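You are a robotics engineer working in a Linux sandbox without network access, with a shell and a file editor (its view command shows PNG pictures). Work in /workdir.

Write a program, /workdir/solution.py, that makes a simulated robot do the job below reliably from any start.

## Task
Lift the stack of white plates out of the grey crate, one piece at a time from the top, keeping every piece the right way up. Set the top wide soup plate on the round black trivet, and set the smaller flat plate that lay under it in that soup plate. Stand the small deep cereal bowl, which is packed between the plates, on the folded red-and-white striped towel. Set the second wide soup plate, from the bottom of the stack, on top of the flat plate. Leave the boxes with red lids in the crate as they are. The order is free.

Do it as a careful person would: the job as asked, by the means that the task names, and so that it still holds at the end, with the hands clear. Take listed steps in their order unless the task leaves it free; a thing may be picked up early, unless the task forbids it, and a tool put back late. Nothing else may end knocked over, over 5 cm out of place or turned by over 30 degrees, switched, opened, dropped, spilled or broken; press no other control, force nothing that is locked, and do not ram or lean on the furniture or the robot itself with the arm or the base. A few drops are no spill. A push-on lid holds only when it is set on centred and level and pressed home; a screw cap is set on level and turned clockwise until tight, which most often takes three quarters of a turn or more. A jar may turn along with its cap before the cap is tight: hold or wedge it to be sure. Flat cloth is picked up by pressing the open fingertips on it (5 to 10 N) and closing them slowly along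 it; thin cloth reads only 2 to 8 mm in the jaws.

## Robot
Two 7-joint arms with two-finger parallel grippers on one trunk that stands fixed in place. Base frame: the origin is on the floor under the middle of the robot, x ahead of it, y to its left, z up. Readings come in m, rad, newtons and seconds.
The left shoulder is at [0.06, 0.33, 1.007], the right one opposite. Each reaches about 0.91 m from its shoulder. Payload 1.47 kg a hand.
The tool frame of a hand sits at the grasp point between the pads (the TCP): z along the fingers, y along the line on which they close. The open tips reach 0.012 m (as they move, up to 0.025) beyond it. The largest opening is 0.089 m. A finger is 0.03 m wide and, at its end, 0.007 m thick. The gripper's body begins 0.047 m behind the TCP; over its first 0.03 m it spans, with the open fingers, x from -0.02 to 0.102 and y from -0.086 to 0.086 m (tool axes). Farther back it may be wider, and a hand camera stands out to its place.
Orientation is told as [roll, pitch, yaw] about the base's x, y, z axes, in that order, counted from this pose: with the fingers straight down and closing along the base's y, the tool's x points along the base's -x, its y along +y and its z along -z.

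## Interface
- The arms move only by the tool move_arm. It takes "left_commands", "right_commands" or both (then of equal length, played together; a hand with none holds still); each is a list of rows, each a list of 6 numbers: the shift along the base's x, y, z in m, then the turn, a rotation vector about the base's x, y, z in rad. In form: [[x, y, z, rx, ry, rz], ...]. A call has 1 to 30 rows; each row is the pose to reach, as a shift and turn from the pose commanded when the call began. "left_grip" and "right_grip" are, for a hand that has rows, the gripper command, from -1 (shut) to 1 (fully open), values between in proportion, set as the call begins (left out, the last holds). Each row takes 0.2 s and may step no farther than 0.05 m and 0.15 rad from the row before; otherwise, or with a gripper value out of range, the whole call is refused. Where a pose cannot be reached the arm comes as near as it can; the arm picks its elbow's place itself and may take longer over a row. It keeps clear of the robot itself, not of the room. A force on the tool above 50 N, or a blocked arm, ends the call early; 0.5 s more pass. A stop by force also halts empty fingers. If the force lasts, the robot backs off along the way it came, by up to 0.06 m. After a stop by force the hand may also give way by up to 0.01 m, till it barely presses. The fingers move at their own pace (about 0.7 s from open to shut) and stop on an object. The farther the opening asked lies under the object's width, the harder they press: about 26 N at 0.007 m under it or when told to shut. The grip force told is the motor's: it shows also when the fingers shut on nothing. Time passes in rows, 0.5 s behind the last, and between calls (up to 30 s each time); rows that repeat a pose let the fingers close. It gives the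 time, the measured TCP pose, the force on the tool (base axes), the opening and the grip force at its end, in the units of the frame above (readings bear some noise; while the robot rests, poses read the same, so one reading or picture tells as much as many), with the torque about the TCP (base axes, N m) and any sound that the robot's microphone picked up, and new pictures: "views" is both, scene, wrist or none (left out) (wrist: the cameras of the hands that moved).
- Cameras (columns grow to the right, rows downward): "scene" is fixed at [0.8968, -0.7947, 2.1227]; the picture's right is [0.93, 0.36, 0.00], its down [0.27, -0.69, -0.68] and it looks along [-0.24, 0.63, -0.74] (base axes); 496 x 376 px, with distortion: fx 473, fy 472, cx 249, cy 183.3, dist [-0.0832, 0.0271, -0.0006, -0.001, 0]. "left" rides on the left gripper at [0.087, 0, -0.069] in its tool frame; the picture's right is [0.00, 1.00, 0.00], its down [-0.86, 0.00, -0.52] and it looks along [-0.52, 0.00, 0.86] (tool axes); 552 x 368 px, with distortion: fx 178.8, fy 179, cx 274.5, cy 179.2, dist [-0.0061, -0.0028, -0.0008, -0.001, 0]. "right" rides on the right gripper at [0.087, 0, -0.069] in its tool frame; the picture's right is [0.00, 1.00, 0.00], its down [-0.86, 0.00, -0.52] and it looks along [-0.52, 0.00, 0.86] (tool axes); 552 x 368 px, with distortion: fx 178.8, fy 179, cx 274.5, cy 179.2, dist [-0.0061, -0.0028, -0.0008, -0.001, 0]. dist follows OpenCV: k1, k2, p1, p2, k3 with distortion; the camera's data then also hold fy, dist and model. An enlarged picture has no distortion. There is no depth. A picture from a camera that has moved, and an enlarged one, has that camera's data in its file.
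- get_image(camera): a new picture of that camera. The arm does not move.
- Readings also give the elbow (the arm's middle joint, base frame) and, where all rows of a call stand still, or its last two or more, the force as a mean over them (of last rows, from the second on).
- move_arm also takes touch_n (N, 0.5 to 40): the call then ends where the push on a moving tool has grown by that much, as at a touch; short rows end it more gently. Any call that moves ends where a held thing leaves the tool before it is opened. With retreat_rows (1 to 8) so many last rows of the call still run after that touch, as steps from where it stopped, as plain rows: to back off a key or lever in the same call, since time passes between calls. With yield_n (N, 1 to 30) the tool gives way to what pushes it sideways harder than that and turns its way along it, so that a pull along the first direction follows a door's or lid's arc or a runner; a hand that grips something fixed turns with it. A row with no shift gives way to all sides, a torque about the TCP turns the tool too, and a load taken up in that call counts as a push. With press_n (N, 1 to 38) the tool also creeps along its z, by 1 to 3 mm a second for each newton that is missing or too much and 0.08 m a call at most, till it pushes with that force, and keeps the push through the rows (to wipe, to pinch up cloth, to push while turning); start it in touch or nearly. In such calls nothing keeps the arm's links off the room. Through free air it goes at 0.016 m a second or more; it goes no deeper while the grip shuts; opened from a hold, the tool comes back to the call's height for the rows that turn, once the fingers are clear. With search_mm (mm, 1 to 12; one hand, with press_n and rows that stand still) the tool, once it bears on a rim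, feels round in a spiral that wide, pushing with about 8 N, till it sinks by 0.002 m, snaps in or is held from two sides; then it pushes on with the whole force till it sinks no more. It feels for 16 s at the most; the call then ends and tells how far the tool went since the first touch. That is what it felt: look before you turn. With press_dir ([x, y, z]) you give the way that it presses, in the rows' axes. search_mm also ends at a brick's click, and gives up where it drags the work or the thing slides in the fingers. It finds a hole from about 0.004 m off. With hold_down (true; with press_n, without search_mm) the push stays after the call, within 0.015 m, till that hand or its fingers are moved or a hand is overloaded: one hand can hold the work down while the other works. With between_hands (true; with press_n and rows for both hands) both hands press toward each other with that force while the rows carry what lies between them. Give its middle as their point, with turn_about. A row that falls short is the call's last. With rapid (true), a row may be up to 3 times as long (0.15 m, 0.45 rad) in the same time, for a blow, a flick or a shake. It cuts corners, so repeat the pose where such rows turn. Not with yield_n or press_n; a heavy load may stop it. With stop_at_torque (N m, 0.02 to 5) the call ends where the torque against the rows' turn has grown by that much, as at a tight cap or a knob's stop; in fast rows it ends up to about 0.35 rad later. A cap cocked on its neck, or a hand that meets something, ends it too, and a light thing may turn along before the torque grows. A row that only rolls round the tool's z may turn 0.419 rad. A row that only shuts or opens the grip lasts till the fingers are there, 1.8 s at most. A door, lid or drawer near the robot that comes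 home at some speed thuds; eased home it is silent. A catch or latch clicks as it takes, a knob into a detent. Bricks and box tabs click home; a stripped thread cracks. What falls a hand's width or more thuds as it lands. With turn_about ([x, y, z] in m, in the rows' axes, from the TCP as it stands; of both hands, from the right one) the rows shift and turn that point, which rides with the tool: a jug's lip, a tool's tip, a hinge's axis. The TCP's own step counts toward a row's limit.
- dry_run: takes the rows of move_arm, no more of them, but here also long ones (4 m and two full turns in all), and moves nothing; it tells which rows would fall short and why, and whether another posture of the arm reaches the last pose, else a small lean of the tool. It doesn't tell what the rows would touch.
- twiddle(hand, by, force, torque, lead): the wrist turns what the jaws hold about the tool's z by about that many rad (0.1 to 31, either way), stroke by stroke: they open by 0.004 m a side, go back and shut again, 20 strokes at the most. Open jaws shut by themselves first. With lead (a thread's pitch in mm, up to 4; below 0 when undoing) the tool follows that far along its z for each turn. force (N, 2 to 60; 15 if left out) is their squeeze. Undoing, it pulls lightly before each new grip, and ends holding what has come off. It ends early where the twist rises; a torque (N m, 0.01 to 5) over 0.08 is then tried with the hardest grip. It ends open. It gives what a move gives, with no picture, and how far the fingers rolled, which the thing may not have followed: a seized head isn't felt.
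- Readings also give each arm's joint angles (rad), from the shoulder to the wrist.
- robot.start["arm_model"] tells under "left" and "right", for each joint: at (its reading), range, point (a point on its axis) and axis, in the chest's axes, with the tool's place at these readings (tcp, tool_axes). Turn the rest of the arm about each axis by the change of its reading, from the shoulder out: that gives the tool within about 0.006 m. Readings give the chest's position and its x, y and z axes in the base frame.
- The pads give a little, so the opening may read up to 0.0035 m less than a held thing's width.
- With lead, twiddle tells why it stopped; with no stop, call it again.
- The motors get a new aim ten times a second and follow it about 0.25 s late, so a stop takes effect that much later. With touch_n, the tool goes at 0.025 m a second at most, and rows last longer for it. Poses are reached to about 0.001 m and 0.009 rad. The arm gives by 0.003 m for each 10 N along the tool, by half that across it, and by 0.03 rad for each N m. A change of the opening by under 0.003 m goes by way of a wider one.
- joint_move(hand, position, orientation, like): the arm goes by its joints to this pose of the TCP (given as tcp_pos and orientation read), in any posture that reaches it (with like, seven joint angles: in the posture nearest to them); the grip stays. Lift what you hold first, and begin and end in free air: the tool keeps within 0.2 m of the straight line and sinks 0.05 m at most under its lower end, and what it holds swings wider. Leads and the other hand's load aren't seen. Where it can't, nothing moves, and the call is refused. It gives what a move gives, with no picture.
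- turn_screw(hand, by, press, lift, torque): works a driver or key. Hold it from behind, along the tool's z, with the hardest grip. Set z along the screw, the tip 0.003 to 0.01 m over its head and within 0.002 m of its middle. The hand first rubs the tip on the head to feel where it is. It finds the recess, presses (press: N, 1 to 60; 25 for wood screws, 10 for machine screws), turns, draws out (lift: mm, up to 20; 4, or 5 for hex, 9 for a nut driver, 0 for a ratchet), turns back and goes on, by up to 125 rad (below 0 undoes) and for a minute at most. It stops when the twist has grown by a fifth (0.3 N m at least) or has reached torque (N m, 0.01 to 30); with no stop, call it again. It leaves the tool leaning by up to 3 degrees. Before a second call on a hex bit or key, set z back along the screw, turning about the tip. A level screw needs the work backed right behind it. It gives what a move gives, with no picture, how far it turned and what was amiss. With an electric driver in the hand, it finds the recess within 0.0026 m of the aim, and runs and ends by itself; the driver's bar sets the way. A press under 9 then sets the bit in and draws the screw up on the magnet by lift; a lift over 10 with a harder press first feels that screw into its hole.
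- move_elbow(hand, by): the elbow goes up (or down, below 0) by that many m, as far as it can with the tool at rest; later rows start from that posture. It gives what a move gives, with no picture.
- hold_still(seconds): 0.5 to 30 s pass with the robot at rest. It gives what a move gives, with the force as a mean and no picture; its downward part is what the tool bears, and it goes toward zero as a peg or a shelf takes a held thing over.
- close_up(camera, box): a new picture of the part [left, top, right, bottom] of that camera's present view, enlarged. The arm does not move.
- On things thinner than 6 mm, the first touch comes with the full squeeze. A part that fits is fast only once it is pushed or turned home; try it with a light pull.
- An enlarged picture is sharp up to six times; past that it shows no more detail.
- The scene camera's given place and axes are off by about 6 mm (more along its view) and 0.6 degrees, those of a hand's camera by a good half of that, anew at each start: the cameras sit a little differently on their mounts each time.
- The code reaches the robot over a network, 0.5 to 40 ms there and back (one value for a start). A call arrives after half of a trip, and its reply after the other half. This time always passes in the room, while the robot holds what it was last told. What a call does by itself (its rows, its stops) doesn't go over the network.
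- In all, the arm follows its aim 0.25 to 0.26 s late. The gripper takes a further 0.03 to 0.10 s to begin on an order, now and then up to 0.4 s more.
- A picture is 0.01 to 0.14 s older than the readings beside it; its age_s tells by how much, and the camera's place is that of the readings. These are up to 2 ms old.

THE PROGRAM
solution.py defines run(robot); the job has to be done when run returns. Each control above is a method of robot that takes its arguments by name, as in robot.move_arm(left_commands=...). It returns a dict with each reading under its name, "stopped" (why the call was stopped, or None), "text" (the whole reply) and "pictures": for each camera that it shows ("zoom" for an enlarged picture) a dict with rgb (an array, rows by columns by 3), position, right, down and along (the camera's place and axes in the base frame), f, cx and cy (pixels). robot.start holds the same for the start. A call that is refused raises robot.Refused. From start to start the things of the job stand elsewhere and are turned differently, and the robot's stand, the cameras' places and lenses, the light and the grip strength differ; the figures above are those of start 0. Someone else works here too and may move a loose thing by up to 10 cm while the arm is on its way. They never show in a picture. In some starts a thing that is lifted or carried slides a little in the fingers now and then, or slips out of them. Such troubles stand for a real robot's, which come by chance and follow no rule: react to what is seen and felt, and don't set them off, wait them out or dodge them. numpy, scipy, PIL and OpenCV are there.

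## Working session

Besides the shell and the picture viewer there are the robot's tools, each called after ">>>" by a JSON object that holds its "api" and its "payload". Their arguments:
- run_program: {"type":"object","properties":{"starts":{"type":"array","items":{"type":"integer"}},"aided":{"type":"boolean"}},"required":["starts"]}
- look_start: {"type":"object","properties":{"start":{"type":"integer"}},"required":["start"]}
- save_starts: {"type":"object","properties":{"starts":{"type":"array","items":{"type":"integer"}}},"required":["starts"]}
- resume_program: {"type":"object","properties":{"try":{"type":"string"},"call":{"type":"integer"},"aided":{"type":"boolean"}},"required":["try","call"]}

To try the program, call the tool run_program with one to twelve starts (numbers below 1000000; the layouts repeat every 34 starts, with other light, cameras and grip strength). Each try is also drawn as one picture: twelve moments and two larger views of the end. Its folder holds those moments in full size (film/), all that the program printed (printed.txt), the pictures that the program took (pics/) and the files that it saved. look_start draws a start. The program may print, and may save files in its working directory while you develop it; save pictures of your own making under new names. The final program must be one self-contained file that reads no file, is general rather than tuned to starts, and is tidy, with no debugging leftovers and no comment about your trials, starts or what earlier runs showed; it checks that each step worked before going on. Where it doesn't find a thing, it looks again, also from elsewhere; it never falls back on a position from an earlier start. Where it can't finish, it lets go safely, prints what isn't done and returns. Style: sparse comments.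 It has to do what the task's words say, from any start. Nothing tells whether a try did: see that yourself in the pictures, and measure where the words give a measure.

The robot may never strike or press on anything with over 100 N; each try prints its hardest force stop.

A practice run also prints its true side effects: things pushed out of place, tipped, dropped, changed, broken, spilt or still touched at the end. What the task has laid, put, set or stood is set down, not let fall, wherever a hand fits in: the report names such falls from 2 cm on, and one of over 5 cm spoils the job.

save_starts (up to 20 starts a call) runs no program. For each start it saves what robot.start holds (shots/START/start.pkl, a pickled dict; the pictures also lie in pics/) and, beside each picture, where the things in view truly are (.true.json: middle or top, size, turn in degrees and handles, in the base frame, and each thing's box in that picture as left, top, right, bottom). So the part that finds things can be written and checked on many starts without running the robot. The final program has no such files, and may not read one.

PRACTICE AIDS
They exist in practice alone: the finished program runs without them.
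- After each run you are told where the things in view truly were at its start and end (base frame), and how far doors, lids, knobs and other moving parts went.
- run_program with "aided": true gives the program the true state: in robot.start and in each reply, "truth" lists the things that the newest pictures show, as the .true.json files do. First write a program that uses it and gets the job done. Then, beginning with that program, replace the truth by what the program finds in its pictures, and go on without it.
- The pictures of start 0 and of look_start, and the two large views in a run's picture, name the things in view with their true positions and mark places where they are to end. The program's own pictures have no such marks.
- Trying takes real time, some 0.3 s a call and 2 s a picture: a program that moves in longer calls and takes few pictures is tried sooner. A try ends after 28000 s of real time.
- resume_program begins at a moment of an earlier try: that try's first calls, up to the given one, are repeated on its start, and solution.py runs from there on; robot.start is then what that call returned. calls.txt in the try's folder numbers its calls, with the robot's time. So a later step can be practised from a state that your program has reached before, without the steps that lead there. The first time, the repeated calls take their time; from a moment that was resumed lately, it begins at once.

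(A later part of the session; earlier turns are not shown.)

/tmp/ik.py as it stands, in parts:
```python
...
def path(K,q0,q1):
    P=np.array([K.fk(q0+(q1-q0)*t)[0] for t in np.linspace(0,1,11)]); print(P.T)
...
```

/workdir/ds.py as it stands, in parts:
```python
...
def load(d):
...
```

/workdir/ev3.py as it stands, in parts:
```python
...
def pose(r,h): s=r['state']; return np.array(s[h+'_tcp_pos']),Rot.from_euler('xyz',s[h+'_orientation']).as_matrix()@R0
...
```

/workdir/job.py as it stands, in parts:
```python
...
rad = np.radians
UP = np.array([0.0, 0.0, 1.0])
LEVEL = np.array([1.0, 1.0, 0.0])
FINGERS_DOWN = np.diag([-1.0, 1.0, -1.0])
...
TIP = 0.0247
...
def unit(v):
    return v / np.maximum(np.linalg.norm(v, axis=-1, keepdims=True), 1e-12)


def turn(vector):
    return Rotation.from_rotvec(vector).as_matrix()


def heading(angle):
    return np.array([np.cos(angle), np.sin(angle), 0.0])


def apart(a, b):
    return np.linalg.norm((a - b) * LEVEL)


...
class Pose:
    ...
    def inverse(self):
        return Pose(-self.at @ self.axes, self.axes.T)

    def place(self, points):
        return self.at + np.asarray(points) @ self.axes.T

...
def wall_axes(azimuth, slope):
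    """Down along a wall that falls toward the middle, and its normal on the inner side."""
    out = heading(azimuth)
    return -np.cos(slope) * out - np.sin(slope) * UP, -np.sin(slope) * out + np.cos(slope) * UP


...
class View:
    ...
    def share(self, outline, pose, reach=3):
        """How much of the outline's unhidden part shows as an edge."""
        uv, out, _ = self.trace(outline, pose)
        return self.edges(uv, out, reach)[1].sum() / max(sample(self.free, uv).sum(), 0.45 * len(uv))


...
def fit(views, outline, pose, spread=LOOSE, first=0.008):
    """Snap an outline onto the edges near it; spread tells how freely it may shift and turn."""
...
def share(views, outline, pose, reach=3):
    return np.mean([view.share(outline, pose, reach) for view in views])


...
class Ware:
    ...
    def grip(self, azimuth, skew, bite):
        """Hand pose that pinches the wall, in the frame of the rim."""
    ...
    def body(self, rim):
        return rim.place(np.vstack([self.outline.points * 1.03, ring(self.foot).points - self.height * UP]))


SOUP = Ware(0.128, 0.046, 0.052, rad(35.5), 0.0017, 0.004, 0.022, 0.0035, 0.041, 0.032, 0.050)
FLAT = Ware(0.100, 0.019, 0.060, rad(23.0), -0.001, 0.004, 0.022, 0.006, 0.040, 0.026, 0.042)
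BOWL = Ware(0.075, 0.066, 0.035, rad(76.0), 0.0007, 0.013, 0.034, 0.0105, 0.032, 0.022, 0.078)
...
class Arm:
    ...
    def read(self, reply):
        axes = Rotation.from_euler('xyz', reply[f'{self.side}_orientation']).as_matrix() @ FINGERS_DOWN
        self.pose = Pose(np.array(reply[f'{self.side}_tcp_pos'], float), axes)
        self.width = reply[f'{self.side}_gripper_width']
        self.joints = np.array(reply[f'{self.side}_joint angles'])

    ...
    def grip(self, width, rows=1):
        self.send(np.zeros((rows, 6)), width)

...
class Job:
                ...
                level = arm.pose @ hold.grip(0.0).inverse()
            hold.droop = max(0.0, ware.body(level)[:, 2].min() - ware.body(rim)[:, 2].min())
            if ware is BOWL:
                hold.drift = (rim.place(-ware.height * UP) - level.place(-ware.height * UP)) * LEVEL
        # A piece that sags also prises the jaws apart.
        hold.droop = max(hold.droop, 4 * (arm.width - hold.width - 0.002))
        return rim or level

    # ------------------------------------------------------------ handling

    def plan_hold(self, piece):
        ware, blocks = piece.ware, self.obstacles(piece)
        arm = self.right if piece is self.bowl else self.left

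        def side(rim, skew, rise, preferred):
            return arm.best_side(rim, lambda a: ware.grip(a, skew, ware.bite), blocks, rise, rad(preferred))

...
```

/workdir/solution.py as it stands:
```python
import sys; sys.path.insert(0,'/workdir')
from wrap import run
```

```bash
cd /workdir; cat /tmp/c232.py; echo ------; cat /tmp/evp.py; echo -----; cat wrap.py; ls runs | tail -20
```

```text
import sys; sys.path.insert(0,'/workdir')
import pickle,numpy as np,ds,cv2
from job import *
from PIL import Image
np.set_printoptions(precision=3,suppress=True)
ds.WANT=('measure',)
L=ds.load('runs/038_start232'); ims=[]
for n in (81,84):
    i=[k for k,r in enumerate(L) if r['n']==n][0]; a,b=L[i],L[i+1]; st=a['state']; views=[a['view'],b['view']]
    hand=Pose(np.array(st['left_tcp_pos']),Rotation.from_euler('xyz',st['left_orientation']).as_matrix()@FINGERS_DOWN)
    for bite in (0.039,0.033,0.025,0.017,0.009):
        lv=hand@FLAT.grip(0,0,bite).inverse(); r=fit(views,FLAT.outline,lv,first=0.012)
        print(n,bite,r.at,round(np.degrees(r.tilt)),np.array([v.share(FLAT.outline,r) for v in views]),round(share(views,FLAT.outline,lv,10),2))
        if bite in(0.039,0.009) and n==84:
            for v in views:
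                im=v.rgb.astype(np.uint8).copy()
                for u in v.project(r.place(FLAT.outline.points))[::3]: cv2.circle(im,tuple(int(x) for x in u),1,(255,0,0),-1)
                ims.append(im)
Image.fromarray(np.vstack([np.hstack(ims[:2]),np.hstack(ims[2:])])).save('view/m.png')
------
import sys; sys.path.insert(0,'/workdir')
import pickle,glob,re,numpy as np,importlib.util
import job,ds
from job import *
sp=importlib.util.spec_from_file_location('old','/tmp/job_v6.py'); old=importlib.util.module_from_spec(sp); sys.modules['old']=old; sp.loader.exec_module(old)
ds.WANT=('lift','carry')
class A:
    def __init__(s,v,pose,w): s.v=v; s.pose=pose; s.width=w
    def see(s): return s.v
R=[]
for d in sorted(glob.glob('runs/021_start2[589]')+glob.glob('runs/028_start7')+glob.glob('runs/018_start6')+glob.glob('runs/030_start1[026][459]')+glob.glob('runs/030_start1[23][02]')):
    L=ds.load(d)
    for a,b in zip(L,L[1:]):
        st=b['state']
        if b['cam']=='right' and b['tag'].split('<')[0] in('lift','carry') and a['cam']=='left' and a.get('view') and 0.002<st['left_gripper_width']<0.03:
            hand=Pose(np.array(st['left_tcp_pos']),Rotation.from_euler('xyz',st['left_orientation']).as_matrix()@FINGERS_DOWN)
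            t=[x for x in (b.get('truth') or [])+(a.get('truth') or []) if x['name'] in('side plate','striped soup bowl') and np.linalg.norm(x['centre']-hand.at)<0.15]
            if not t: continue
            t=max(t,key=lambda x:x['centre'][2]); ware=FLAT if t['name']=='side plate' else SOUP
            J=Job.__new__(Job); J.left=A(a['view'],hand,st['left_gripper_width']); J.right=A(b['view'],None,0)
            row=[]
            for f in (lambda h:old.Job.measure(None,h,[a['view'],b['view']]),lambda h:J.measure(h)):
                h=Hold(J.left,ware,0,0.0,ware.bite,0.0045); r=f(h)
                row+=[1000*np.linalg.norm(r.at-ware.height/2*r.z-t['centre']),np.degrees(r.tilt)-t['tilt'],1000*h.bite,1000*h.droop]
            R.append(row)
            if max(row[0],row[4])>9 or max(abs(row[1]),abs(row[5]))>3: print(d[5:],b['n'],t['tilt'],np.round(row).astype(int),flush=True)
R=np.array(R); print(len(R),np.round(np.median(abs(R),0),1),np.round(np.percentile(abs(R),90,0),1))
-----
"""development wrapper: runs job.py, logs calls and the truth (never passed on to the job)"""
import sys,pickle,inspect,time,traceback,numpy as np
sys.path.insert(0,'/workdir')
import job
np.set_printoptions(precision=3,suppress=True,linewidth=200)
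NAMES=('striped soup bowl','side plate','cereal bowl','trivet','folded tea towel','dish soap','plastic crate','oblong box lid','square box lid')
import json,os
FAULT=json.load(open('/workdir/fault.json')).get(os.getcwd().split('start')[-1]) if os.path.exists('/workdir/fault.json') else None
class Proxy:
    def __init__(s,robot): s.robot=robot; s.start=robot.start; s.Refused=robot.Refused; s.log=[]; s.prev=set(); s.n=0; s.state=robot.start
    def fault(s,who,kw):
        # practice only: let the held piece fall after so much path, to exercise the recovery
        h='left' if 'left_commands' in kw else 'right'
        if not FAULT or not who or who[0] not in('lift','carry'): return
        fr=[f for f in inspect.stack(0) if f.function=='transfer'][0].frame.f_locals
        if fr['self'].pieces.index(fr['piece'])!=FAULT[0]: return
        rows=np.array(kw[h+'_commands']); L=np.linalg.norm(rows[:,:3],axis=1)
        if L[-1]<FAULT[1]: FAULT[1]-=L[-1]; return
        k=int(np.argmax(L>=FAULT[1])); FAULT.clear(); print('FAULT')
        s.robot.move_arm(**{h+'_commands':rows[:k+1].tolist()})
        for wd in (0.02,0.03,0.042): s.robot.move_arm(**{h+'_commands':[[0]*6],h+'_grip':2*wd/0.0888-1})
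        s.robot.move_arm(**{h+'_commands':[[0,0,.02,0,0,0],[0,0,.04,0,0,0]]})
        return s.robot.move_arm(**{h+'_commands':[[0]*6]*4,h+'_grip':-1})
    def __getattr__(s,name):
        def call(**kw):
            who=[f.function for f in inspect.stack(0)[1:] if f.filename.endswith('job.py') and f.function not in('send','move','look','see','run','shift','<lambda>','transfer','lookouts','locate')]
            tag='<'.join(who[:2]); s.n+=1
            r=s.fault(who,kw) if name=='move_arm' else None
            r=r or getattr(s.robot,name)(**kw)
            if 'clock' in r:
                s.state=r; h=kw.get('hand') or ('left' if 'left_commands' in kw else 'right')
                ex={k[:34]:str(v)[:70] for k,v in r.items() if 'joints allow' not in k and not k.startswith(('left_','right_','chest')) and k not in('text','truth','pictures','clock','stopped')}
                if ex or not tag.startswith(('grip<withdraw','unroll','calibrate')):
                    print(s.n,'%.0f'%r['clock'],h[0],tag if name=='move_arm' else name,r[h+'_tcp_pos'],'F',r[h+'_wrist_force'],'T%.2f'%np.linalg.norm(r[h+'_torque']),'w',r[h+'_gripper_width'],'q',np.round(np.array(r[h+'_joint angles'])[[0,1,4,5]],1),ex or '')
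            if r.get('pictures'):
                s.log.append(dict(r,state=s.state,tag=tag,n=s.n,cam=kw.get('camera')))
                cur=set('%s %s t%s'%(t['name'][:8],t['centre'],t.get('tilt')) for t in r.get('truth') or [] if t['name'] in NAMES)
                if cur-s.prev: print('      ',' | '.join(sorted(cur-s.prev)))
                s.prev|=cur
            return {k:v for k,v in r.items() if k!='truth'}
        return call
def spy(owner,name,show):
    f=getattr(owner,name)
    def g(*a,**k):
        r=f(*a,**k); t=show(a,r)
        if t: print('   ~',name,t)
        return r
    setattr(owner,name,g)
P=lambda p:'None' if p is None else '%s t%.0f'%(np.round(p.at,4).tolist(),np.degrees(p.tilt))
def run(robot):
    sys.stdout=open('trace.txt','w',buffering=1)
    spy(job,'best_fit',lambda a,r:P(r)+(' %s'%np.array([v.share(a[1],r) for v in a[0]]) if r else '')+' r%.3f'%np.linalg.norm(a[1].points[0]))
    spy(job,'find_towel',lambda a,r:P(r)); spy(job,'find_bottle',lambda a,r:r and P(r.pose))
    spy(job.Job,'measure',lambda a,r:'bite %.4f droop %.3f'%(a[1].bite,a[1].droop))
    spy(job.Job,'plan_hold',lambda a,r:'az %.0f skew %.0f'%(np.degrees(r.azimuth)%360,np.degrees(r.skew)))
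    spy(job.Job,'survey',lambda a,r:'stack %s'%a[0].stack); spy(job.Job,'grasp',lambda a,r:'bite %.4f'%a[2].bite)
    p=Proxy(robot)
    try: job.run(p)
    except Exception: traceback.print_exc(file=sys.stdout); raise
    finally: pickle.dump(p.log,open('log.pkl','wb'))
037_start211
037_start214
037_start215
037_start216
037_start217
037_start218
037_start219
037_start220
038_start213
038_start223
038_start224
038_start225
038_start227
038_start228
038_start229
038_start231
038_start232
038_start233
038_start235
038_start236
```

```bash
cd /workdir; python3 /tmp/c232.py; grep -n "measure" runs/038_start232/trace.txt | head -20; sed -n 1,200p runs/038_start232/trace.txt | grep -n -A14 "^7[0-9] " | cut -c1-190 | sed -n 1,60p
```

```text
81 0.039 [ 0.732 -0.064  1.211] 8 [0.82  0.319] 0.53
81 0.033 [ 0.732 -0.064  1.211] 8 [0.822 0.32 ] 0.54
81 0.025 [ 0.741 -0.075  1.207] 8 [0.926 0.246] 0.57
81 0.017 [ 0.742 -0.076  1.207] 8 [0.93  0.247] 0.61
81 0.009 [ 0.749 -0.076  1.203] 6 [0.606 0.228] 0.58
84 0.039 [ 0.732 -0.064  1.239] 16 [0.819 0.253] 0.49
84 0.033 [ 0.732 -0.064  1.239] 16 [0.82  0.253] 0.5
84 0.025 [ 0.736 -0.069  1.236] 16 [0.922 0.179] 0.54
84 0.017 [ 0.752 -0.086  1.228] 15 [0.911 0.221] 0.59
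84 0.009 [ 0.756 -0.082  1.226] 14 [0.604 0.227] 0.58
28:   ~ measure bite 0.0410 droop 0.001
32:   ~ measure bite 0.0410 droop 0.001
41:   ~ measure bite 0.0342 droop 0.000
46:   ~ measure bite 0.0400 droop 0.001
91:   ~ measure bite 0.0265 droop 0.004
96:   ~ measure bite 0.0113 droop 0.000
125:   ~ measure bite 0.0400 droop 0.007
129:   ~ measure bite 0.0400 droop 0.006
139:   ~ measure bite 0.0400 droop 0.008
144:   ~ measure bite 0.0400 droop 0.006
183:   ~ measure bite 0.0265 droop 0.000
188:   ~ measure bite 0.0265 droop 0.000
199:   ~ measure bite 0.0265 droop 0.000
204:   ~ measure bite 0.0220 droop 0.000
235:   ~ measure bite 0.0410 droop 0.004
240:   ~ measure bite 0.0410 droop 0.003
250:   ~ measure bite 0.0363 droop 0.002
255:   ~ measure bite 0.0363 droop 0.003
76:70 106 l let_go<draw_out [0.6674, 0.0135, 1.1844] F [0.8, 0.5, 0.2] T0.03 w 0.0204 q [0.2 0.1 1.2 0.4] 
77:71 107 l let_go<draw_out [0.6445, 0.041, 1.1998] F [-0.2, -0.1, 0.0] T0.04 w 0.0204 q [0.2 0.  1.2 0.5] 
78:72 108 l grasp<pick [0.6281, 0.0624, 1.249] F [0.4, 0.0, 0.6] T0.04 w 0.0224 q [ 0.2 -0.1  1.1  0.6] 
79-       cereal b [0.75, -0.079, 1.129] t0 | side pla [0.737, -0.063, 1.169] t5
80-   ~ best_fit [0.7351, -0.0682, 1.1766] t5 [0.961] r0.099
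81:74 110 l grasp<pick [0.651, 0.0314, 1.2066] F [-0.4, -0.1, -1.4] T0.03 w 0.0224 q [0.2 0.1 1.  0.5] 
82-   ~ best_fit [0.7348, -0.0674, 1.1778] t5 [0.914] r0.099
83:76 110 l grasp<pick [0.6576, 0.027, 1.2013] F [-0.7, -0.5, 1.0] T0.04 w 0.0224 q [0.2 0.1 0.9 0.5] 
84:77 113 l grasp<pick [0.6819, -0.0021, 1.1829] F [1.1, -0.3, -0.6] T0.03 w 0.0224 q [0.3 0.2 0.9 0.5] 
85:78 114 l grasp<pick [0.6801, -0.0006, 1.1802] F [-0.1, -0.3, 0.7] T0.05 w 0.0111 q [0.3 0.2 0.9 0.4] 
86:79 115 l grip<grasp [0.6796, -0.0007, 1.1806] F [1.6, 0.8, 2.7] T0.46 w 0.0051 q [0.3 0.2 1.  0.4] 
87-   ~ grasp bite 0.0390
88-80 117 l lift [0.6797, -0.0005, 1.2149] F [0.1, -0.3, -3.3] T0.26 w 0.0043 q [0.3 0.2 0.8 0.5] 
89-       side pla [0.736, -0.063, 1.201] t7
90-   ~ best_fit [0.7426, -0.0762, 1.207] t8 [0.929 0.249] r0.099
91-   ~ measure bite 0.0265 droop 0.004
92-83 119 l lift [0.6805, -0.0016, 1.2552] F [0.0, 0.7, -3.4] T0.28 w 0.0043 q [0.3 0.3 0.5 0.8] 
93-       side pla [0.735, -0.062, 1.23] t16
94-       side pla [0.735, -0.062, 1.23] t15
95-   ~ best_fit [0.7521, -0.0858, 1.2277] t15 [0.911 0.222] r0.099
96-   ~ measure bite 0.0113 droop 0.000
97-86 122 l set_down<put_back [0.6655, 0.0168, 1.211] F [-0.3, 0.5, -3.4] T0.28 w 0.0043 q [0.3 0.1 0.9 0.5] 
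98-87 125 l set_down<put_back [0.6644, 0.0175, 1.1864] F [-0.1, 0.3, -1.8] T0.12 w 0.0043 q [0.2 0.1 1.  0.5] {'stopped in row 11 (left hand)': 'the force on the tool changed by as much as w
99-88 126 l grip<let_go [0.6644, 0.0176, 1.1865] F [-0.3, -0.4, -0.4] T0.03 w 0.0119 q [0.2 0.1 1.  0.5] 
100-89 127 l let_go<put_back [0.6655, 0.0165, 1.189] F [0.5, -0.2, 1.0] T0.01 w 0.02 q [0.2 0.1 1.  0.5] 
```

```bash
cd /workdir; grep -h "Trying" runs/03[0678]_*/trace.txt | sort | uniq -c; grep -l "Trying" runs/03[0678]_*/trace.txt; cat ds.py; cat summ.py
```

```text
      1 Trying the cereal bowl again: it does not go down.
      5 Trying the cereal bowl again: it slid in the fingers.
      1 Trying the flat plate again: it slid in the fingers.
      2 Trying the second soup plate again: it slid in the fingers.
      1 Trying the top soup plate again: it slid in the fingers.
runs/030_start101/trace.txt
runs/030_start102/trace.txt
runs/030_start111/trace.txt
runs/030_start124/trace.txt
runs/030_start169/trace.txt
runs/037_start217/trace.txt
runs/038_start224/trace.txt
runs/038_start225/trace.txt
runs/038_start232/trace.txt
runs/038_start235/trace.txt
"""lookout pairs with calibrated cameras and the truth, from the logs"""
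import pickle,glob,sys,numpy as np,job
from job import *
START=pickle.load(open(sorted(glob.glob('shots/*/start.pkl'))[0],'rb'))
class Fake:
    start=START; Refused=Exception
    def get_image(s,**k): return s.cur
    def close_up(s,**k): return s.cur
def load(d):
    L=pickle.load(open(d+'/log.pkl','rb')); F=Fake(); J=Job(F); out=[]; known={}
    arms={'left':J.left,'right':J.right}
    for i,r in enumerate(L):
        a=arms[r['cam']]; a.read(r['state']); F.cur=r
        if r['tag'].startswith('calibrate'):
            o=finger_outline(); v=[a.look([1])] if True else None
            a.camera_fix=Pose(np.zeros(3)); v=[a.look([1])]
            seeds=[a.pose+a.pose.axes@(x,0,z) for x in(-.005,0,.005) for z in(-.006,0,.006)]
            s=best_fit(v,o,seeds,0.75,spread=[0.004]*3+[0.005]*3,first=0.006)
            if s: a.camera_fix=s.inverse()@a.pose
        else:
            r['view']=a.see([1] if 'zoom' in r['pictures'] else None) if r['tag'] in WANT or r['tag'].split('<')[0] in WANT else None
    return L
WANT=('','survey')
def pairs(d):
    L=load(d)
    for a,b in zip(L,L[1:]):
        if a['tag'] in('','survey') and a['cam']=='left' and b['cam']=='right':
            yield a['n'],[a['view'],b['view']],(a.get('truth') or [])+(b.get('truth') or [])
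import sys,re,pickle,glob,os,numpy as np
def final(d):
    L=pickle.load(open(d+'/log.pkl','rb')); last={}; first={}
    for r in L:
        tr=r.get('truth') or []
        for n in set(t['name'] for t in tr):
            v=sorted([t for t in tr if t['name']==n],key=lambda t:t['centre'][2])
            if n=='striped soup bowl' and len(v)<2 and n in last:
                t=v[0]; o=last[n]; k=int(np.argmin([np.linalg.norm(np.subtract(a['centre'],t['centre'])) for a in o]))
                if len(o)==2 and o[1]['centre'][2]>1.0 and t['centre'][2]>0.96: k=1
                o=list(o); o[k]=t; v=sorted(o,key=lambda t:t['centre'][2])
            last[n]=v; first.setdefault(n,v)
    return first,last
for d in sorted(sum([glob.glob('runs/%s_*'%a) for a in sys.argv[1:]],[]),key=lambda d:(d[:8],int(d.split('start')[1]))):
    if not os.path.exists(d+'/log.pkl'): print(d,'no log'); continue
    f,l=final(d); T=open(d+'/trace.txt').read()
    def off(a,b): return '%2.0f/t%s'%(1000*np.linalg.norm(np.subtract(a['centre'],b['centre'])[:2]),a.get('tilt'))
    try:
        s=l['striped soup bowl']; o='top %s flat %s last %s bowl %s'%(off(s[0],l['trivet'][0]),off(l['side plate'][0],s[0]),off(s[1],s[0]),off(l['cereal bowl'][0],l['folded tea towel'][0]))
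    except Exception as e: o=repr(e)
    b=[]; 
    for blk in T.split('~ plan_hold')[1:]:
        m=re.findall(r'measure bite ([\d.]+) droop ([\d.]+)',blk)
        b.append('-'.join('%.0f%s'%(1000*float(x),'v%.0f'%(1000*float(y)) if float(y)>0.008 else '') for x,y in m))
    mv=[n for n in('trivet','folded tea towel') if n in f and np.linalg.norm(np.subtract(f[n][0]['centre'],l[n][0]['centre']))>0.008]
    print(d[5:],o,'|',' '.join(b),'|',*re.findall(r'^(?:Trying|Stopped|Traceback|The ).*',T,re.M),*re.findall(r"'heard': '(.*?)'",T),*(['moved',mv] if mv else []),'short%d'%T.count('out of reach') if 'out of reach' in T else '')
```

```bash
cd /workdir; nproc; cat > /tmp/evq.py <<'E'
import sys; sys.path.insert(0,'/workdir')
import pickle,glob,re,numpy as np,cv2
cv2.setNumThreads(1)
import job,ds
from job import *
from multiprocessing import Pool
ds.WANT=('lift','carry','measure')
def cands(views,hand,ware,bite0):
    down, normal = wall_axes(0.0, ware.slope)
    level=hand@ware.grip(0,0,bite0).inverse()
    seeds=[]
    for bite in np.arange(0.009, bite0 + 0.02, 0.008):
        tips = Pose(ware.radius * heading(0.0) + bite * down)
        pivot = hand @ ware.grip(0.0, 0, bite).inverse() @ tips
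        for sag in rad(np.arange(-5, 50, 5)):
            seeds.append(pivot @ Pose(np.zeros(3), turn((0, -sag, 0))) @ tips.inverse())
    seeds.sort(key=lambda seed: -share(views, ware.outline, seed, reach=10))
    out=[]
    for s in seeds[:5]+[level]:
        rim=fit(views,ware.outline,s,first=0.012)
        pads = hand.place((0, 0, TIP - 0.014)) - rim.at
        edge = (ware.radius - 0.0015) * unit(pads - (pads @ rim.z) * rim.z)
        b = (pads - edge) @ level.axes @ down + 0.014
        off=(pads-edge)@level.axes@normal
        out.append((rim,[v.share(ware.outline,rim) for v in views],b,off))
    return out
def work(d):
    R=[]
    try: L=ds.load(d)
    except Exception as e: return R
    for a,b in zip(L,L[1:]):
        st=b['state']
        if b['cam']=='right' and b['tag'].split('<')[0] in ds.WANT and a['cam']=='left' and a.get('view') and b.get('view') and 'zoom' not in a['pictures'] and 0.002<st['left_gripper_width']<0.03:
            hand=Pose(np.array(st['left_tcp_pos']),Rotation.from_euler('xyz',st['left_orientation']).as_matrix()@FINGERS_DOWN)
            t=[x for x in (b.get('truth') or [])+(a.get('truth') or []) if x['name'] in('side plate','striped soup bowl') and np.linalg.norm(x['centre']-hand.at)<0.15]
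            if not t: continue
            t=max(t,key=lambda x:x['centre'][2]); ware=FLAT if t['name']=='side plate' else SOUP
            c=cands([a['view'],b['view']],hand,ware,ware.bite)
            R.append(dict(d=d[5:],n=b['n'],flat=ware is FLAT,w=st['left_gripper_width'],tilt=t['tilt'],b0=ware.bite,
               c=[(1000*np.linalg.norm(r.at-ware.height/2*r.z-t['centre']),np.degrees(r.tilt)-t['tilt'],s[0],s[1],1000*bb,1000*off) for r,s,bb,off in c]))
    return R
if __name__=='__main__':
    D=sorted(d for d in glob.glob('runs/03[0678]_*')+glob.glob('runs/02[18]_*')+glob.glob('runs/018_start6') if glob.glob(d+'/log.pkl'))
    print(len(D))
    with Pool(4) as p: R=sum(p.map(work,D,1),[])
    pickle.dump(R,open('/tmp/evq.pkl','wb')); print(len(R))
E
OMP_NUM_THREADS=1 OPENBLAS_NUM_THREADS=1 timeout 570 python3 /tmp/evq.py
```

```text
2
59
702
```

```bash
cd /workdir; cat > /tmp/evr.py <<'E'
import pickle,numpy as np
R=pickle.load(open('/tmp/evq.pkl','rb'))
def pick(r,lam,cap,mu=0,nominal=True):
    c=np.array(r['c'] if nominal else r['c'][:5])
    s=(c[:,2]+c[:,3])/2
    k=np.argmax(s-np.minimum(cap,lam*abs(c[:,4]-1000*r['b0']))-mu*abs(c[:,5]))
    return c[k]
for lam,cap,mu,nom in [(0,0,0,False),(0,0,0,True),(0.002,0.1,0,True),(0.004,0.1,0,True),(0.006,0.1,0,True),(0.01,0.1,0,True),(0.006,0.2,0,True),(0.01,0.2,0,True),(0.004,1,0,True),(0.006,1,0,True)]:
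    P=np.array([pick(r,lam,cap,mu,nom) for r in R])
    print(lam,cap,mu,nom,np.round(np.percentile(P[:,0],[50,90,99,100]),1),(P[:,0]>8).sum(),(P[:,0]>12).sum())
print()
for r in R:
    a,b=pick(r,0,0,0,False),pick(r,0.006,1)
    if max(a[0],b[0])>8 or b[4]<1000*r['b0']-9: print(r['d'],r['n'],'flat' if r['flat'] else 'soup',r['w'],r['tilt'],np.round(a,2).tolist(),np.round(b,2).tolist())
E
python3 /tmp/evr.py
```

```text
0 0 0 False [ 3.5  5.6 10.7 63.3] 18 7
0 0 0 True [ 3.5  5.6 10.7 63.3] 18 7
0.002 0.1 0 True [ 3.5  5.5 10.5 63.3] 16 4
0.004 0.1 0 True [ 3.4  5.3  9.4 63.3] 13 5
0.006 0.1 0 True [ 3.4  5.3  8.8 63.3] 11 5
0.01 0.1 0 True [ 3.4  5.3  8.4 63.3] 9 3
0.006 0.2 0 True [ 3.4  5.3  8.8 63.3] 11 4
0.01 0.2 0 True [ 3.4  5.3  8.4 63.3] 9 3
0.004 1 0 True [ 3.4  5.3  9.4 63.3] 13 4
0.006 1 0 True [ 3.4  5.3  8.8 63.3] 11 4

021_start24 75 flat 0.0044 8 [9.36, -0.08, 0.9, 0.3, 31.35, -3.28] [5.0, 0.19, 0.83, 0.33, 39.17, -1.98]
021_start28 29 soup 0.0146 16 [8.44, 3.95, 0.74, 0.42, 25.35, -5.6] [8.44, 3.95, 0.74, 0.42, 25.35, -5.6]
021_start29 35 soup 0.0038 1 [2.99, -0.01, 0.95, 0.18, 30.8, -0.11] [2.98, -0.0, 0.95, 0.18, 30.95, -0.07]
021_start29 177 soup 0.0066 8 [2.43, -0.24, 0.59, 0.65, 27.21, 0.25] [2.43, -0.24, 0.59, 0.65, 27.21, 0.25]
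021_start29 199 soup 0.0067 10 [2.67, 0.38, 0.63, 0.62, 15.91, -1.62] [2.67, 0.38, 0.63, 0.62, 15.91, -1.62]
021_start7 35 soup 0.0042 1 [2.42, 0.16, 0.96, 0.32, 31.61, 1.68] [2.42, 0.16, 0.96, 0.32, 31.61, 1.68]
028_start10 33 soup 0.0053 3 [10.64, -1.03, 0.75, 0.36, 36.97, -0.03] [2.51, -0.42, 0.8, 0.29, 41.69, 1.11]
028_start12 81 flat 0.0045 15 [8.02, 1.14, 0.82, 0.43, 47.97, -0.8] [7.85, 1.13, 0.82, 0.43, 47.77, -0.82]
028_start12 164 soup 0.0057 7 [8.61, -0.43, 0.74, 0.34, 37.21, 0.25] [8.61, -0.43, 0.74, 0.34, 37.21, 0.25]
028_start31 55 soup 0.005 2 [10.69, -0.38, 0.67, 0.43, 38.59, 1.01] [10.69, -0.38, 0.67, 0.43, 38.59, 1.01]
028_start31 58 soup 0.005 2 [10.51, -0.32, 0.82, 0.46, 37.65, 0.13] [2.72, 0.35, 0.84, 0.42, 41.81, 0.68]
028_start7 29 soup 0.0144 13 [37.84, 5.08, 0.6, 0.41, -2.98, -13.19] [11.75, 4.27, 0.59, 0.33, 21.01, -3.76]
028_start9 64 soup 0.0039 2 [5.36, -0.4, 0.66, 0.27, 25.44, -0.38] [4.48, -0.42, 0.65, 0.27, 26.37, -0.03]
030_start124 35 soup 0.004 0 [2.95, 0.74, 0.92, 0.27, 30.21, 2.05] [2.95, 0.74, 0.92, 0.27, 30.21, 2.05]
030_start124 157 soup 0.0063 7 [3.08, 0.81, 0.6, 0.71, 28.73, 0.21] [3.93, 1.13, 0.63, 0.68, 29.77, -1.11]
030_start169 157 soup 0.0072 8 [3.35, 0.65, 0.58, 0.76, 22.69, -0.74] [3.35, 0.65, 0.58, 0.76, 22.69, -0.74]
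037_start209 29 soup 0.0045 2 [8.22, -0.14, 0.65, 0.47, 38.26, 5.97] [8.84, 0.57, 0.68, 0.43, 40.47, 2.98]
037_start210 194 soup 0.0049 7 [8.29, -0.26, 0.78, 0.38, 37.78, 0.33] [8.29, -0.26, 0.78, 0.38, 37.78, 0.33]
037_start216 94 flat 0.0047 15 [8.76, 1.22, 0.84, 0.48, 45.17, -1.79] [8.76, 1.22, 0.84, 0.48, 45.17, -1.79]
037_start220 42 soup 0.0039 2 [4.46, -0.39, 0.94, 0.35, 29.26, 3.11] [4.46, -0.39, 0.94, 0.35, 29.26, 3.11]
038_start213 38 soup 0.0038 1 [13.16, -0.59, 0.73, 0.35, 36.2, -0.54] [13.16, -0.59, 0.73, 0.35, 36.2, -0.54]
038_start213 42 soup 0.0038 1 [13.92, -0.73, 0.78, 0.42, 35.13, -1.59] [13.31, -0.73, 0.78, 0.42, 35.72, -1.32]
038_start213 94 flat 0.0043 15 [16.48, -0.24, 0.67, 0.47, 31.28, -2.34] [16.16, -0.2, 0.66, 0.48, 31.76, -2.31]
038_start223 98 flat 0.0043 15 [9.51, 1.32, 0.84, 0.28, 47.43, -0.87] [6.74, 1.2, 0.84, 0.26, 44.58, -1.39]
038_start224 34 soup 0.0124 13 [63.32, 32.58, 0.47, 0.15, 31.59, -18.34] [63.32, 32.58, 0.47, 0.15, 31.59, -18.34]
038_start232 82 flat 0.0043 7 [13.62, 0.77, 0.93, 0.25, 26.82, -5.04] [5.2, 1.32, 0.82, 0.32, 43.07, -2.29]
038_start232 85 flat 0.0043 15 [29.09, 0.28, 0.91, 0.22, 11.32, -7.85] [5.99, 1.04, 0.92, 0.18, 35.37, -2.76]
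```

```bash
cd /workdir; cp job.py /tmp/job_v7.py; python3 - <<'E'
s=open('job.py').read()
old=s[s.index("        seeds.sort(key=lambda seed: -share(views, ware.outline, seed, reach=10))"):s.index("    # ------------------------------------------------------------ handling")]
new='''        seeds.sort(key=lambda seed: -share(views, ware.outline, seed, reach=10))

        def bite_on(rim):
            pads = arm.pose.place((0, 0, TIP - 0.014)) - rim.at
            edge = (ware.radius - 0.0015) * unit(pads - (pads @ rim.z) * rim.z)
            return (pads - edge) @ level.axes @ down + 0.014

        # Seen edge-on, a rim fits at more than one distance: a slide has to be borne out clearly.
        rim = max((fit(views, ware.outline, seed, first=0.012) for seed in seeds[:5] + [level]),
                  key=lambda r: share(views, ware.outline, r) - min(0.1, 10 * abs(bite_on(r) - hold.bite)))
        if share(views, ware.outline, rim) < 0.35:
            rim = level
        else:
            if abs(bite_on(rim) - hold.bite) > 0.004:
                hold.bite = float(np.clip(bite_on(rim), 0.005, 0.06))
                level = arm.pose @ hold.grip(0.0).inverse()
            hold.droop = max(0.0, ware.body(level)[:, 2].min() - ware.body(rim)[:, 2].min())
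            if ware is BOWL:
                hold.drift = (rim.place(-ware.height * UP) - level.place(-ware.height * UP)) * LEVEL
        # A piece that sags also prises the jaws apart.
        hold.droop = max(hold.droop, 4 * (arm.width - hold.width - 0.002))
        return rim

'''
s=s.replace(old,new); open('job.py','w').write(s)
E
sed -i 's/pick(r,0.006,1)/pick(r,0.01,0.1)/' /tmp/evr.py; python3 /tmp/evr.py | tail -28; python3 -c "import job"
```

```text
021_start24 75 flat 0.0044 8 [9.36, -0.08, 0.9, 0.3, 31.35, -3.28] [5.07, 0.29, 0.81, 0.35, 40.55, -2.02]
021_start25 81 flat 0.0047 15 [4.14, 0.76, 0.85, 0.21, 42.52, -1.92] [11.63, 1.6, 0.52, 0.5, 39.89, -5.28]
021_start28 29 soup 0.0146 16 [8.44, 3.95, 0.74, 0.42, 25.35, -5.6] [8.44, 3.95, 0.74, 0.42, 25.35, -5.6]
021_start29 35 soup 0.0038 1 [2.99, -0.01, 0.95, 0.18, 30.8, -0.11] [2.99, -0.01, 0.95, 0.18, 30.8, -0.11]
021_start29 177 soup 0.0066 8 [2.43, -0.24, 0.59, 0.65, 27.21, 0.25] [2.43, -0.24, 0.59, 0.65, 27.21, 0.25]
021_start29 199 soup 0.0067 10 [2.67, 0.38, 0.63, 0.62, 15.91, -1.62] [2.67, 0.38, 0.63, 0.62, 15.91, -1.62]
021_start7 35 soup 0.0042 1 [2.42, 0.16, 0.96, 0.32, 31.61, 1.68] [2.38, 0.18, 0.96, 0.32, 31.97, 1.75]
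028_start10 33 soup 0.0053 3 [10.64, -1.03, 0.75, 0.36, 36.97, -0.03] [2.51, -0.42, 0.8, 0.29, 41.69, 1.11]
028_start12 81 flat 0.0045 15 [8.02, 1.14, 0.82, 0.43, 47.97, -0.8] [7.85, 1.13, 0.82, 0.43, 47.77, -0.82]
028_start12 164 soup 0.0057 7 [8.61, -0.43, 0.74, 0.34, 37.21, 0.25] [8.61, -0.43, 0.74, 0.34, 37.21, 0.25]
028_start31 55 soup 0.005 2 [10.69, -0.38, 0.67, 0.43, 38.59, 1.01] [7.33, 0.26, 0.64, 0.44, 42.09, -0.08]
028_start31 58 soup 0.005 2 [10.51, -0.32, 0.82, 0.46, 37.65, 0.13] [2.72, 0.35, 0.84, 0.42, 41.81, 0.68]
028_start7 29 soup 0.0144 13 [37.84, 5.08, 0.6, 0.41, -2.98, -13.19] [37.84, 5.08, 0.6, 0.41, -2.98, -13.19]
028_start9 64 soup 0.0039 2 [5.36, -0.4, 0.66, 0.27, 25.44, -0.38] [5.36, -0.4, 0.66, 0.27, 25.44, -0.38]
030_start124 157 soup 0.0063 7 [3.08, 0.81, 0.6, 0.71, 28.73, 0.21] [3.08, 0.81, 0.6, 0.71, 28.73, 0.21]
030_start169 157 soup 0.0072 8 [3.35, 0.65, 0.58, 0.76, 22.69, -0.74] [3.35, 0.65, 0.58, 0.76, 22.69, -0.74]
037_start209 29 soup 0.0045 2 [8.22, -0.14, 0.65, 0.47, 38.26, 5.97] [8.84, 0.57, 0.68, 0.43, 40.47, 2.98]
037_start210 194 soup 0.0049 7 [8.29, -0.26, 0.78, 0.38, 37.78, 0.33] [8.29, -0.26, 0.78, 0.38, 37.78, 0.33]
037_start216 94 flat 0.0047 15 [8.76, 1.22, 0.84, 0.48, 45.17, -1.79] [7.7, 1.12, 0.83, 0.47, 43.97, -1.81]
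037_start220 42 soup 0.0039 2 [4.46, -0.39, 0.94, 0.35, 29.26, 3.11] [4.46, -0.39, 0.94, 0.35, 29.26, 3.11]
038_start213 38 soup 0.0038 1 [13.16, -0.59, 0.73, 0.35, 36.2, -0.54] [13.16, -0.59, 0.73, 0.35, 36.2, -0.54]
038_start213 42 soup 0.0038 1 [13.92, -0.73, 0.78, 0.42, 35.13, -1.59] [10.56, -0.69, 0.75, 0.41, 37.54, -1.28]
038_start213 94 flat 0.0043 15 [16.48, -0.24, 0.67, 0.47, 31.28, -2.34] [5.57, 1.01, 0.86, 0.19, 42.1, -2.9]
038_start223 98 flat 0.0043 15 [9.51, 1.32, 0.84, 0.28, 47.43, -0.87] [6.74, 1.2, 0.84, 0.26, 44.58, -1.39]
038_start224 34 soup 0.0124 13 [63.32, 32.58, 0.47, 0.15, 31.59, -18.34] [63.32, 32.58, 0.47, 0.15, 31.59, -18.34]
038_start232 82 flat 0.0043 7 [13.62, 0.77, 0.93, 0.25, 26.82, -5.04] [5.2, 1.32, 0.82, 0.32, 43.07, -2.29]
038_start232 85 flat 0.0043 15 [29.09, 0.28, 0.91, 0.22, 11.32, -7.85] [5.17, 1.29, 0.82, 0.25, 42.63, -1.62]
```

>>> {"api": "run_program", "payload": {"starts": [232], "aided": true}}

```text
start 232: the program ran to its end; ended at 282 s after 213 calls; force stops 0; side effects: none; picture: runs/039_start232/film.png
truly, at the start (base frame, m): striped soup bowl middle [0.759, -0.075, 1.188], turned 0.0 degrees; trivet middle [0.857, 0.246, 0.919], turned -52.0 degrees; side plate middle [0.75, -0.08, 1.168], turned 0.0 degrees; cereal bowl middle [0.75, -0.08, 1.129], turned 0.0 degrees; folded tea towel middle [0.61, 0.31, 0.918], turned 85.0 degrees; striped soup bowl middle [0.75, -0.08, 1.113], turned 0.0 degrees
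truly, at the end (base frame, m): striped soup bowl middle [0.857, 0.246, 0.952], turned -23.0 degrees; trivet middle [0.857, 0.246, 0.919], turned -52.0 degrees; side plate middle [0.856, 0.247, 0.949], turned 16.0 degrees; cereal bowl middle [0.602, 0.309, 0.961], turned 13.0 degrees; folded tea towel middle [0.61, 0.31, 0.918], turned 85.0 degrees; striped soup bowl middle [0.857, 0.244, 0.969], turned 36.0 degrees
truly, parts that move: top sink unit drawer slides from 0 (shut) to 475 (open) mm: 0 at the start, 0 to 0 on the way, 0 at the end; second sink unit drawer slides from 0 (shut) to 475 (open) mm: 0 at the start, 0 to 0 on the way, 0 at the end
```

```bash
cd /workdir; python3 summ.py 039; awk 'length>120' job.py | wc -l; python3 -m pyflakes job.py 2>&1 | head; grep -n "#" job.py
```

```text
039_start232 top  0/t0 flat  1/t1 last  2/t1 bowl  8/t0 | 41-41-41-41 39-39-39-46 27-27-27-27 45-45-36-36 | 
0
python3.13: No module named pyflakes
35:# ---------------------------------------------------------------- geometry
118:# ---------------------------------------------------------------- vision
364:# ---------------------------------------------------------------- the crockery
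369:    height: float    # of the rim over the foot
370:    foot: float      # radius
371:    slope: float     # of the wall under the rim
372:    lip: float       # from the rim to the middle of that wall, along its normal
374:    opening: float   # of the jaws on the way in
375:    under: float     # room left under the wall on the way in
376:    bite: float      # how far the fingertips should go past the rim
378:    rise: float      # that takes it clear of the stack
407:    support: Pose = None    # trivet, towel, or the rim of the soup plate on the trivet
408:    placed: bool = False    # set down by the hand
409:    done: bool = False      # and seen to sit right
415:# ---------------------------------------------------------------- the arms
417:# Spheres round the hand in the tool frame: x, y, z, radius.
584:# ---------------------------------------------------------------- the job
595:    droop: float = 0.0        # of its lowest point
596:    drift: tuple = (0, 0, 0)  # of its foot
597:    insist: bool = False      # go on even if it slides
634:    # ------------------------------------------------------------ finding
722:                # A trivet with a foot over the counter's end tips unless it is loaded inboard.
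764:        # Seen edge-on, a rim fits at more than one distance: a slide has to be borne out clearly.
776:        # A piece that sags also prises the jaws apart.
780:    # ------------------------------------------------------------ handling
```

View /workdir/runs/039_start232/film.png

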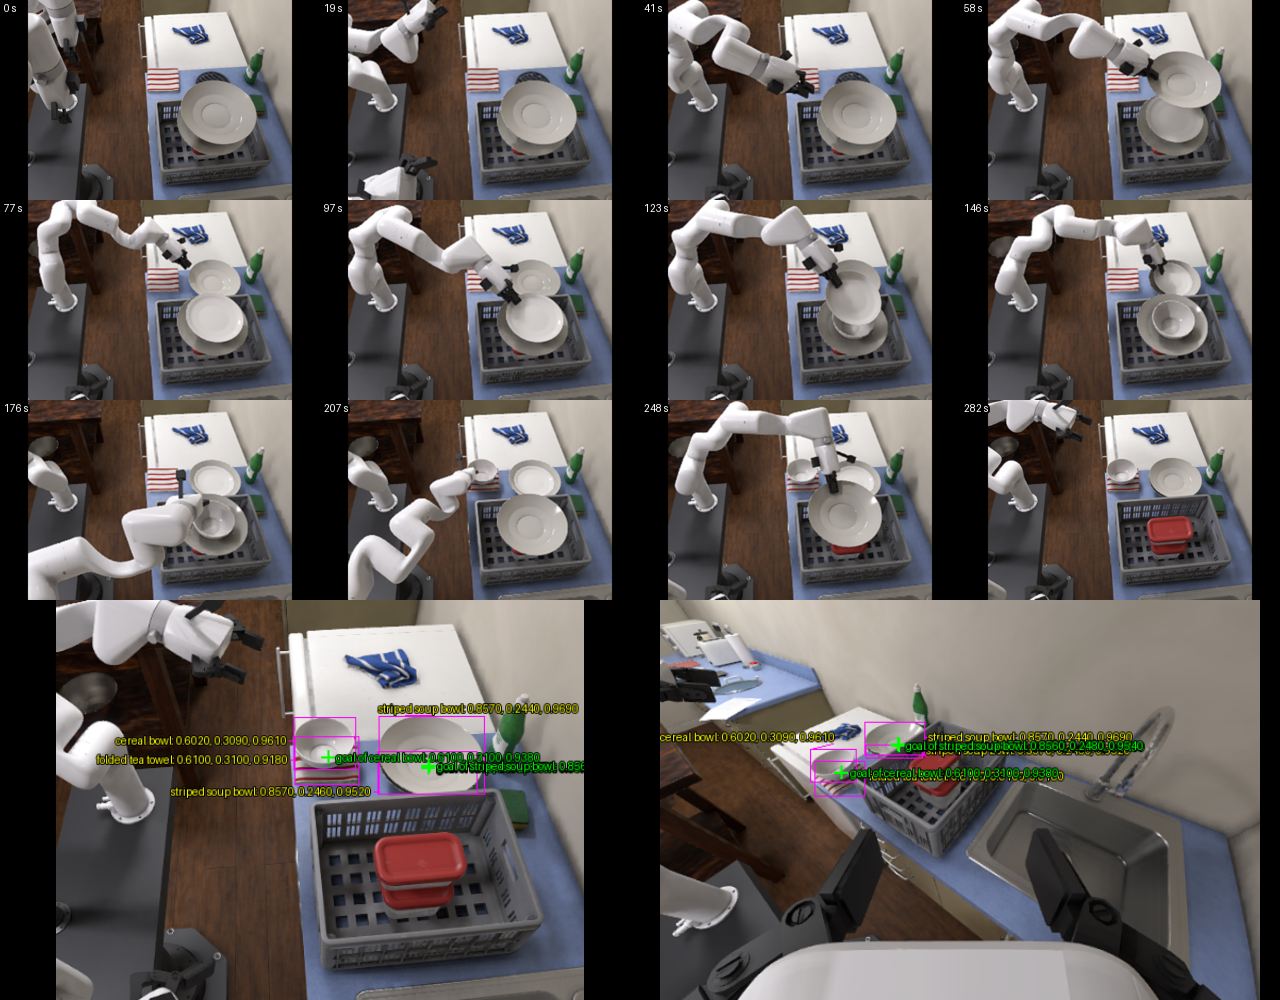

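```bash
cd /workdir; cp job.py solution.py; cp job.py /tmp/job_v8.py; grep -n "open(\|pickle\|truth\|import" solution.py
```

```text
2:from contextlib import suppress
3:from dataclasses import dataclass, field
4:from itertools import product
6:import cv2
7:import numpy as np
8:from scipy.spatial.transform import Rotation
```

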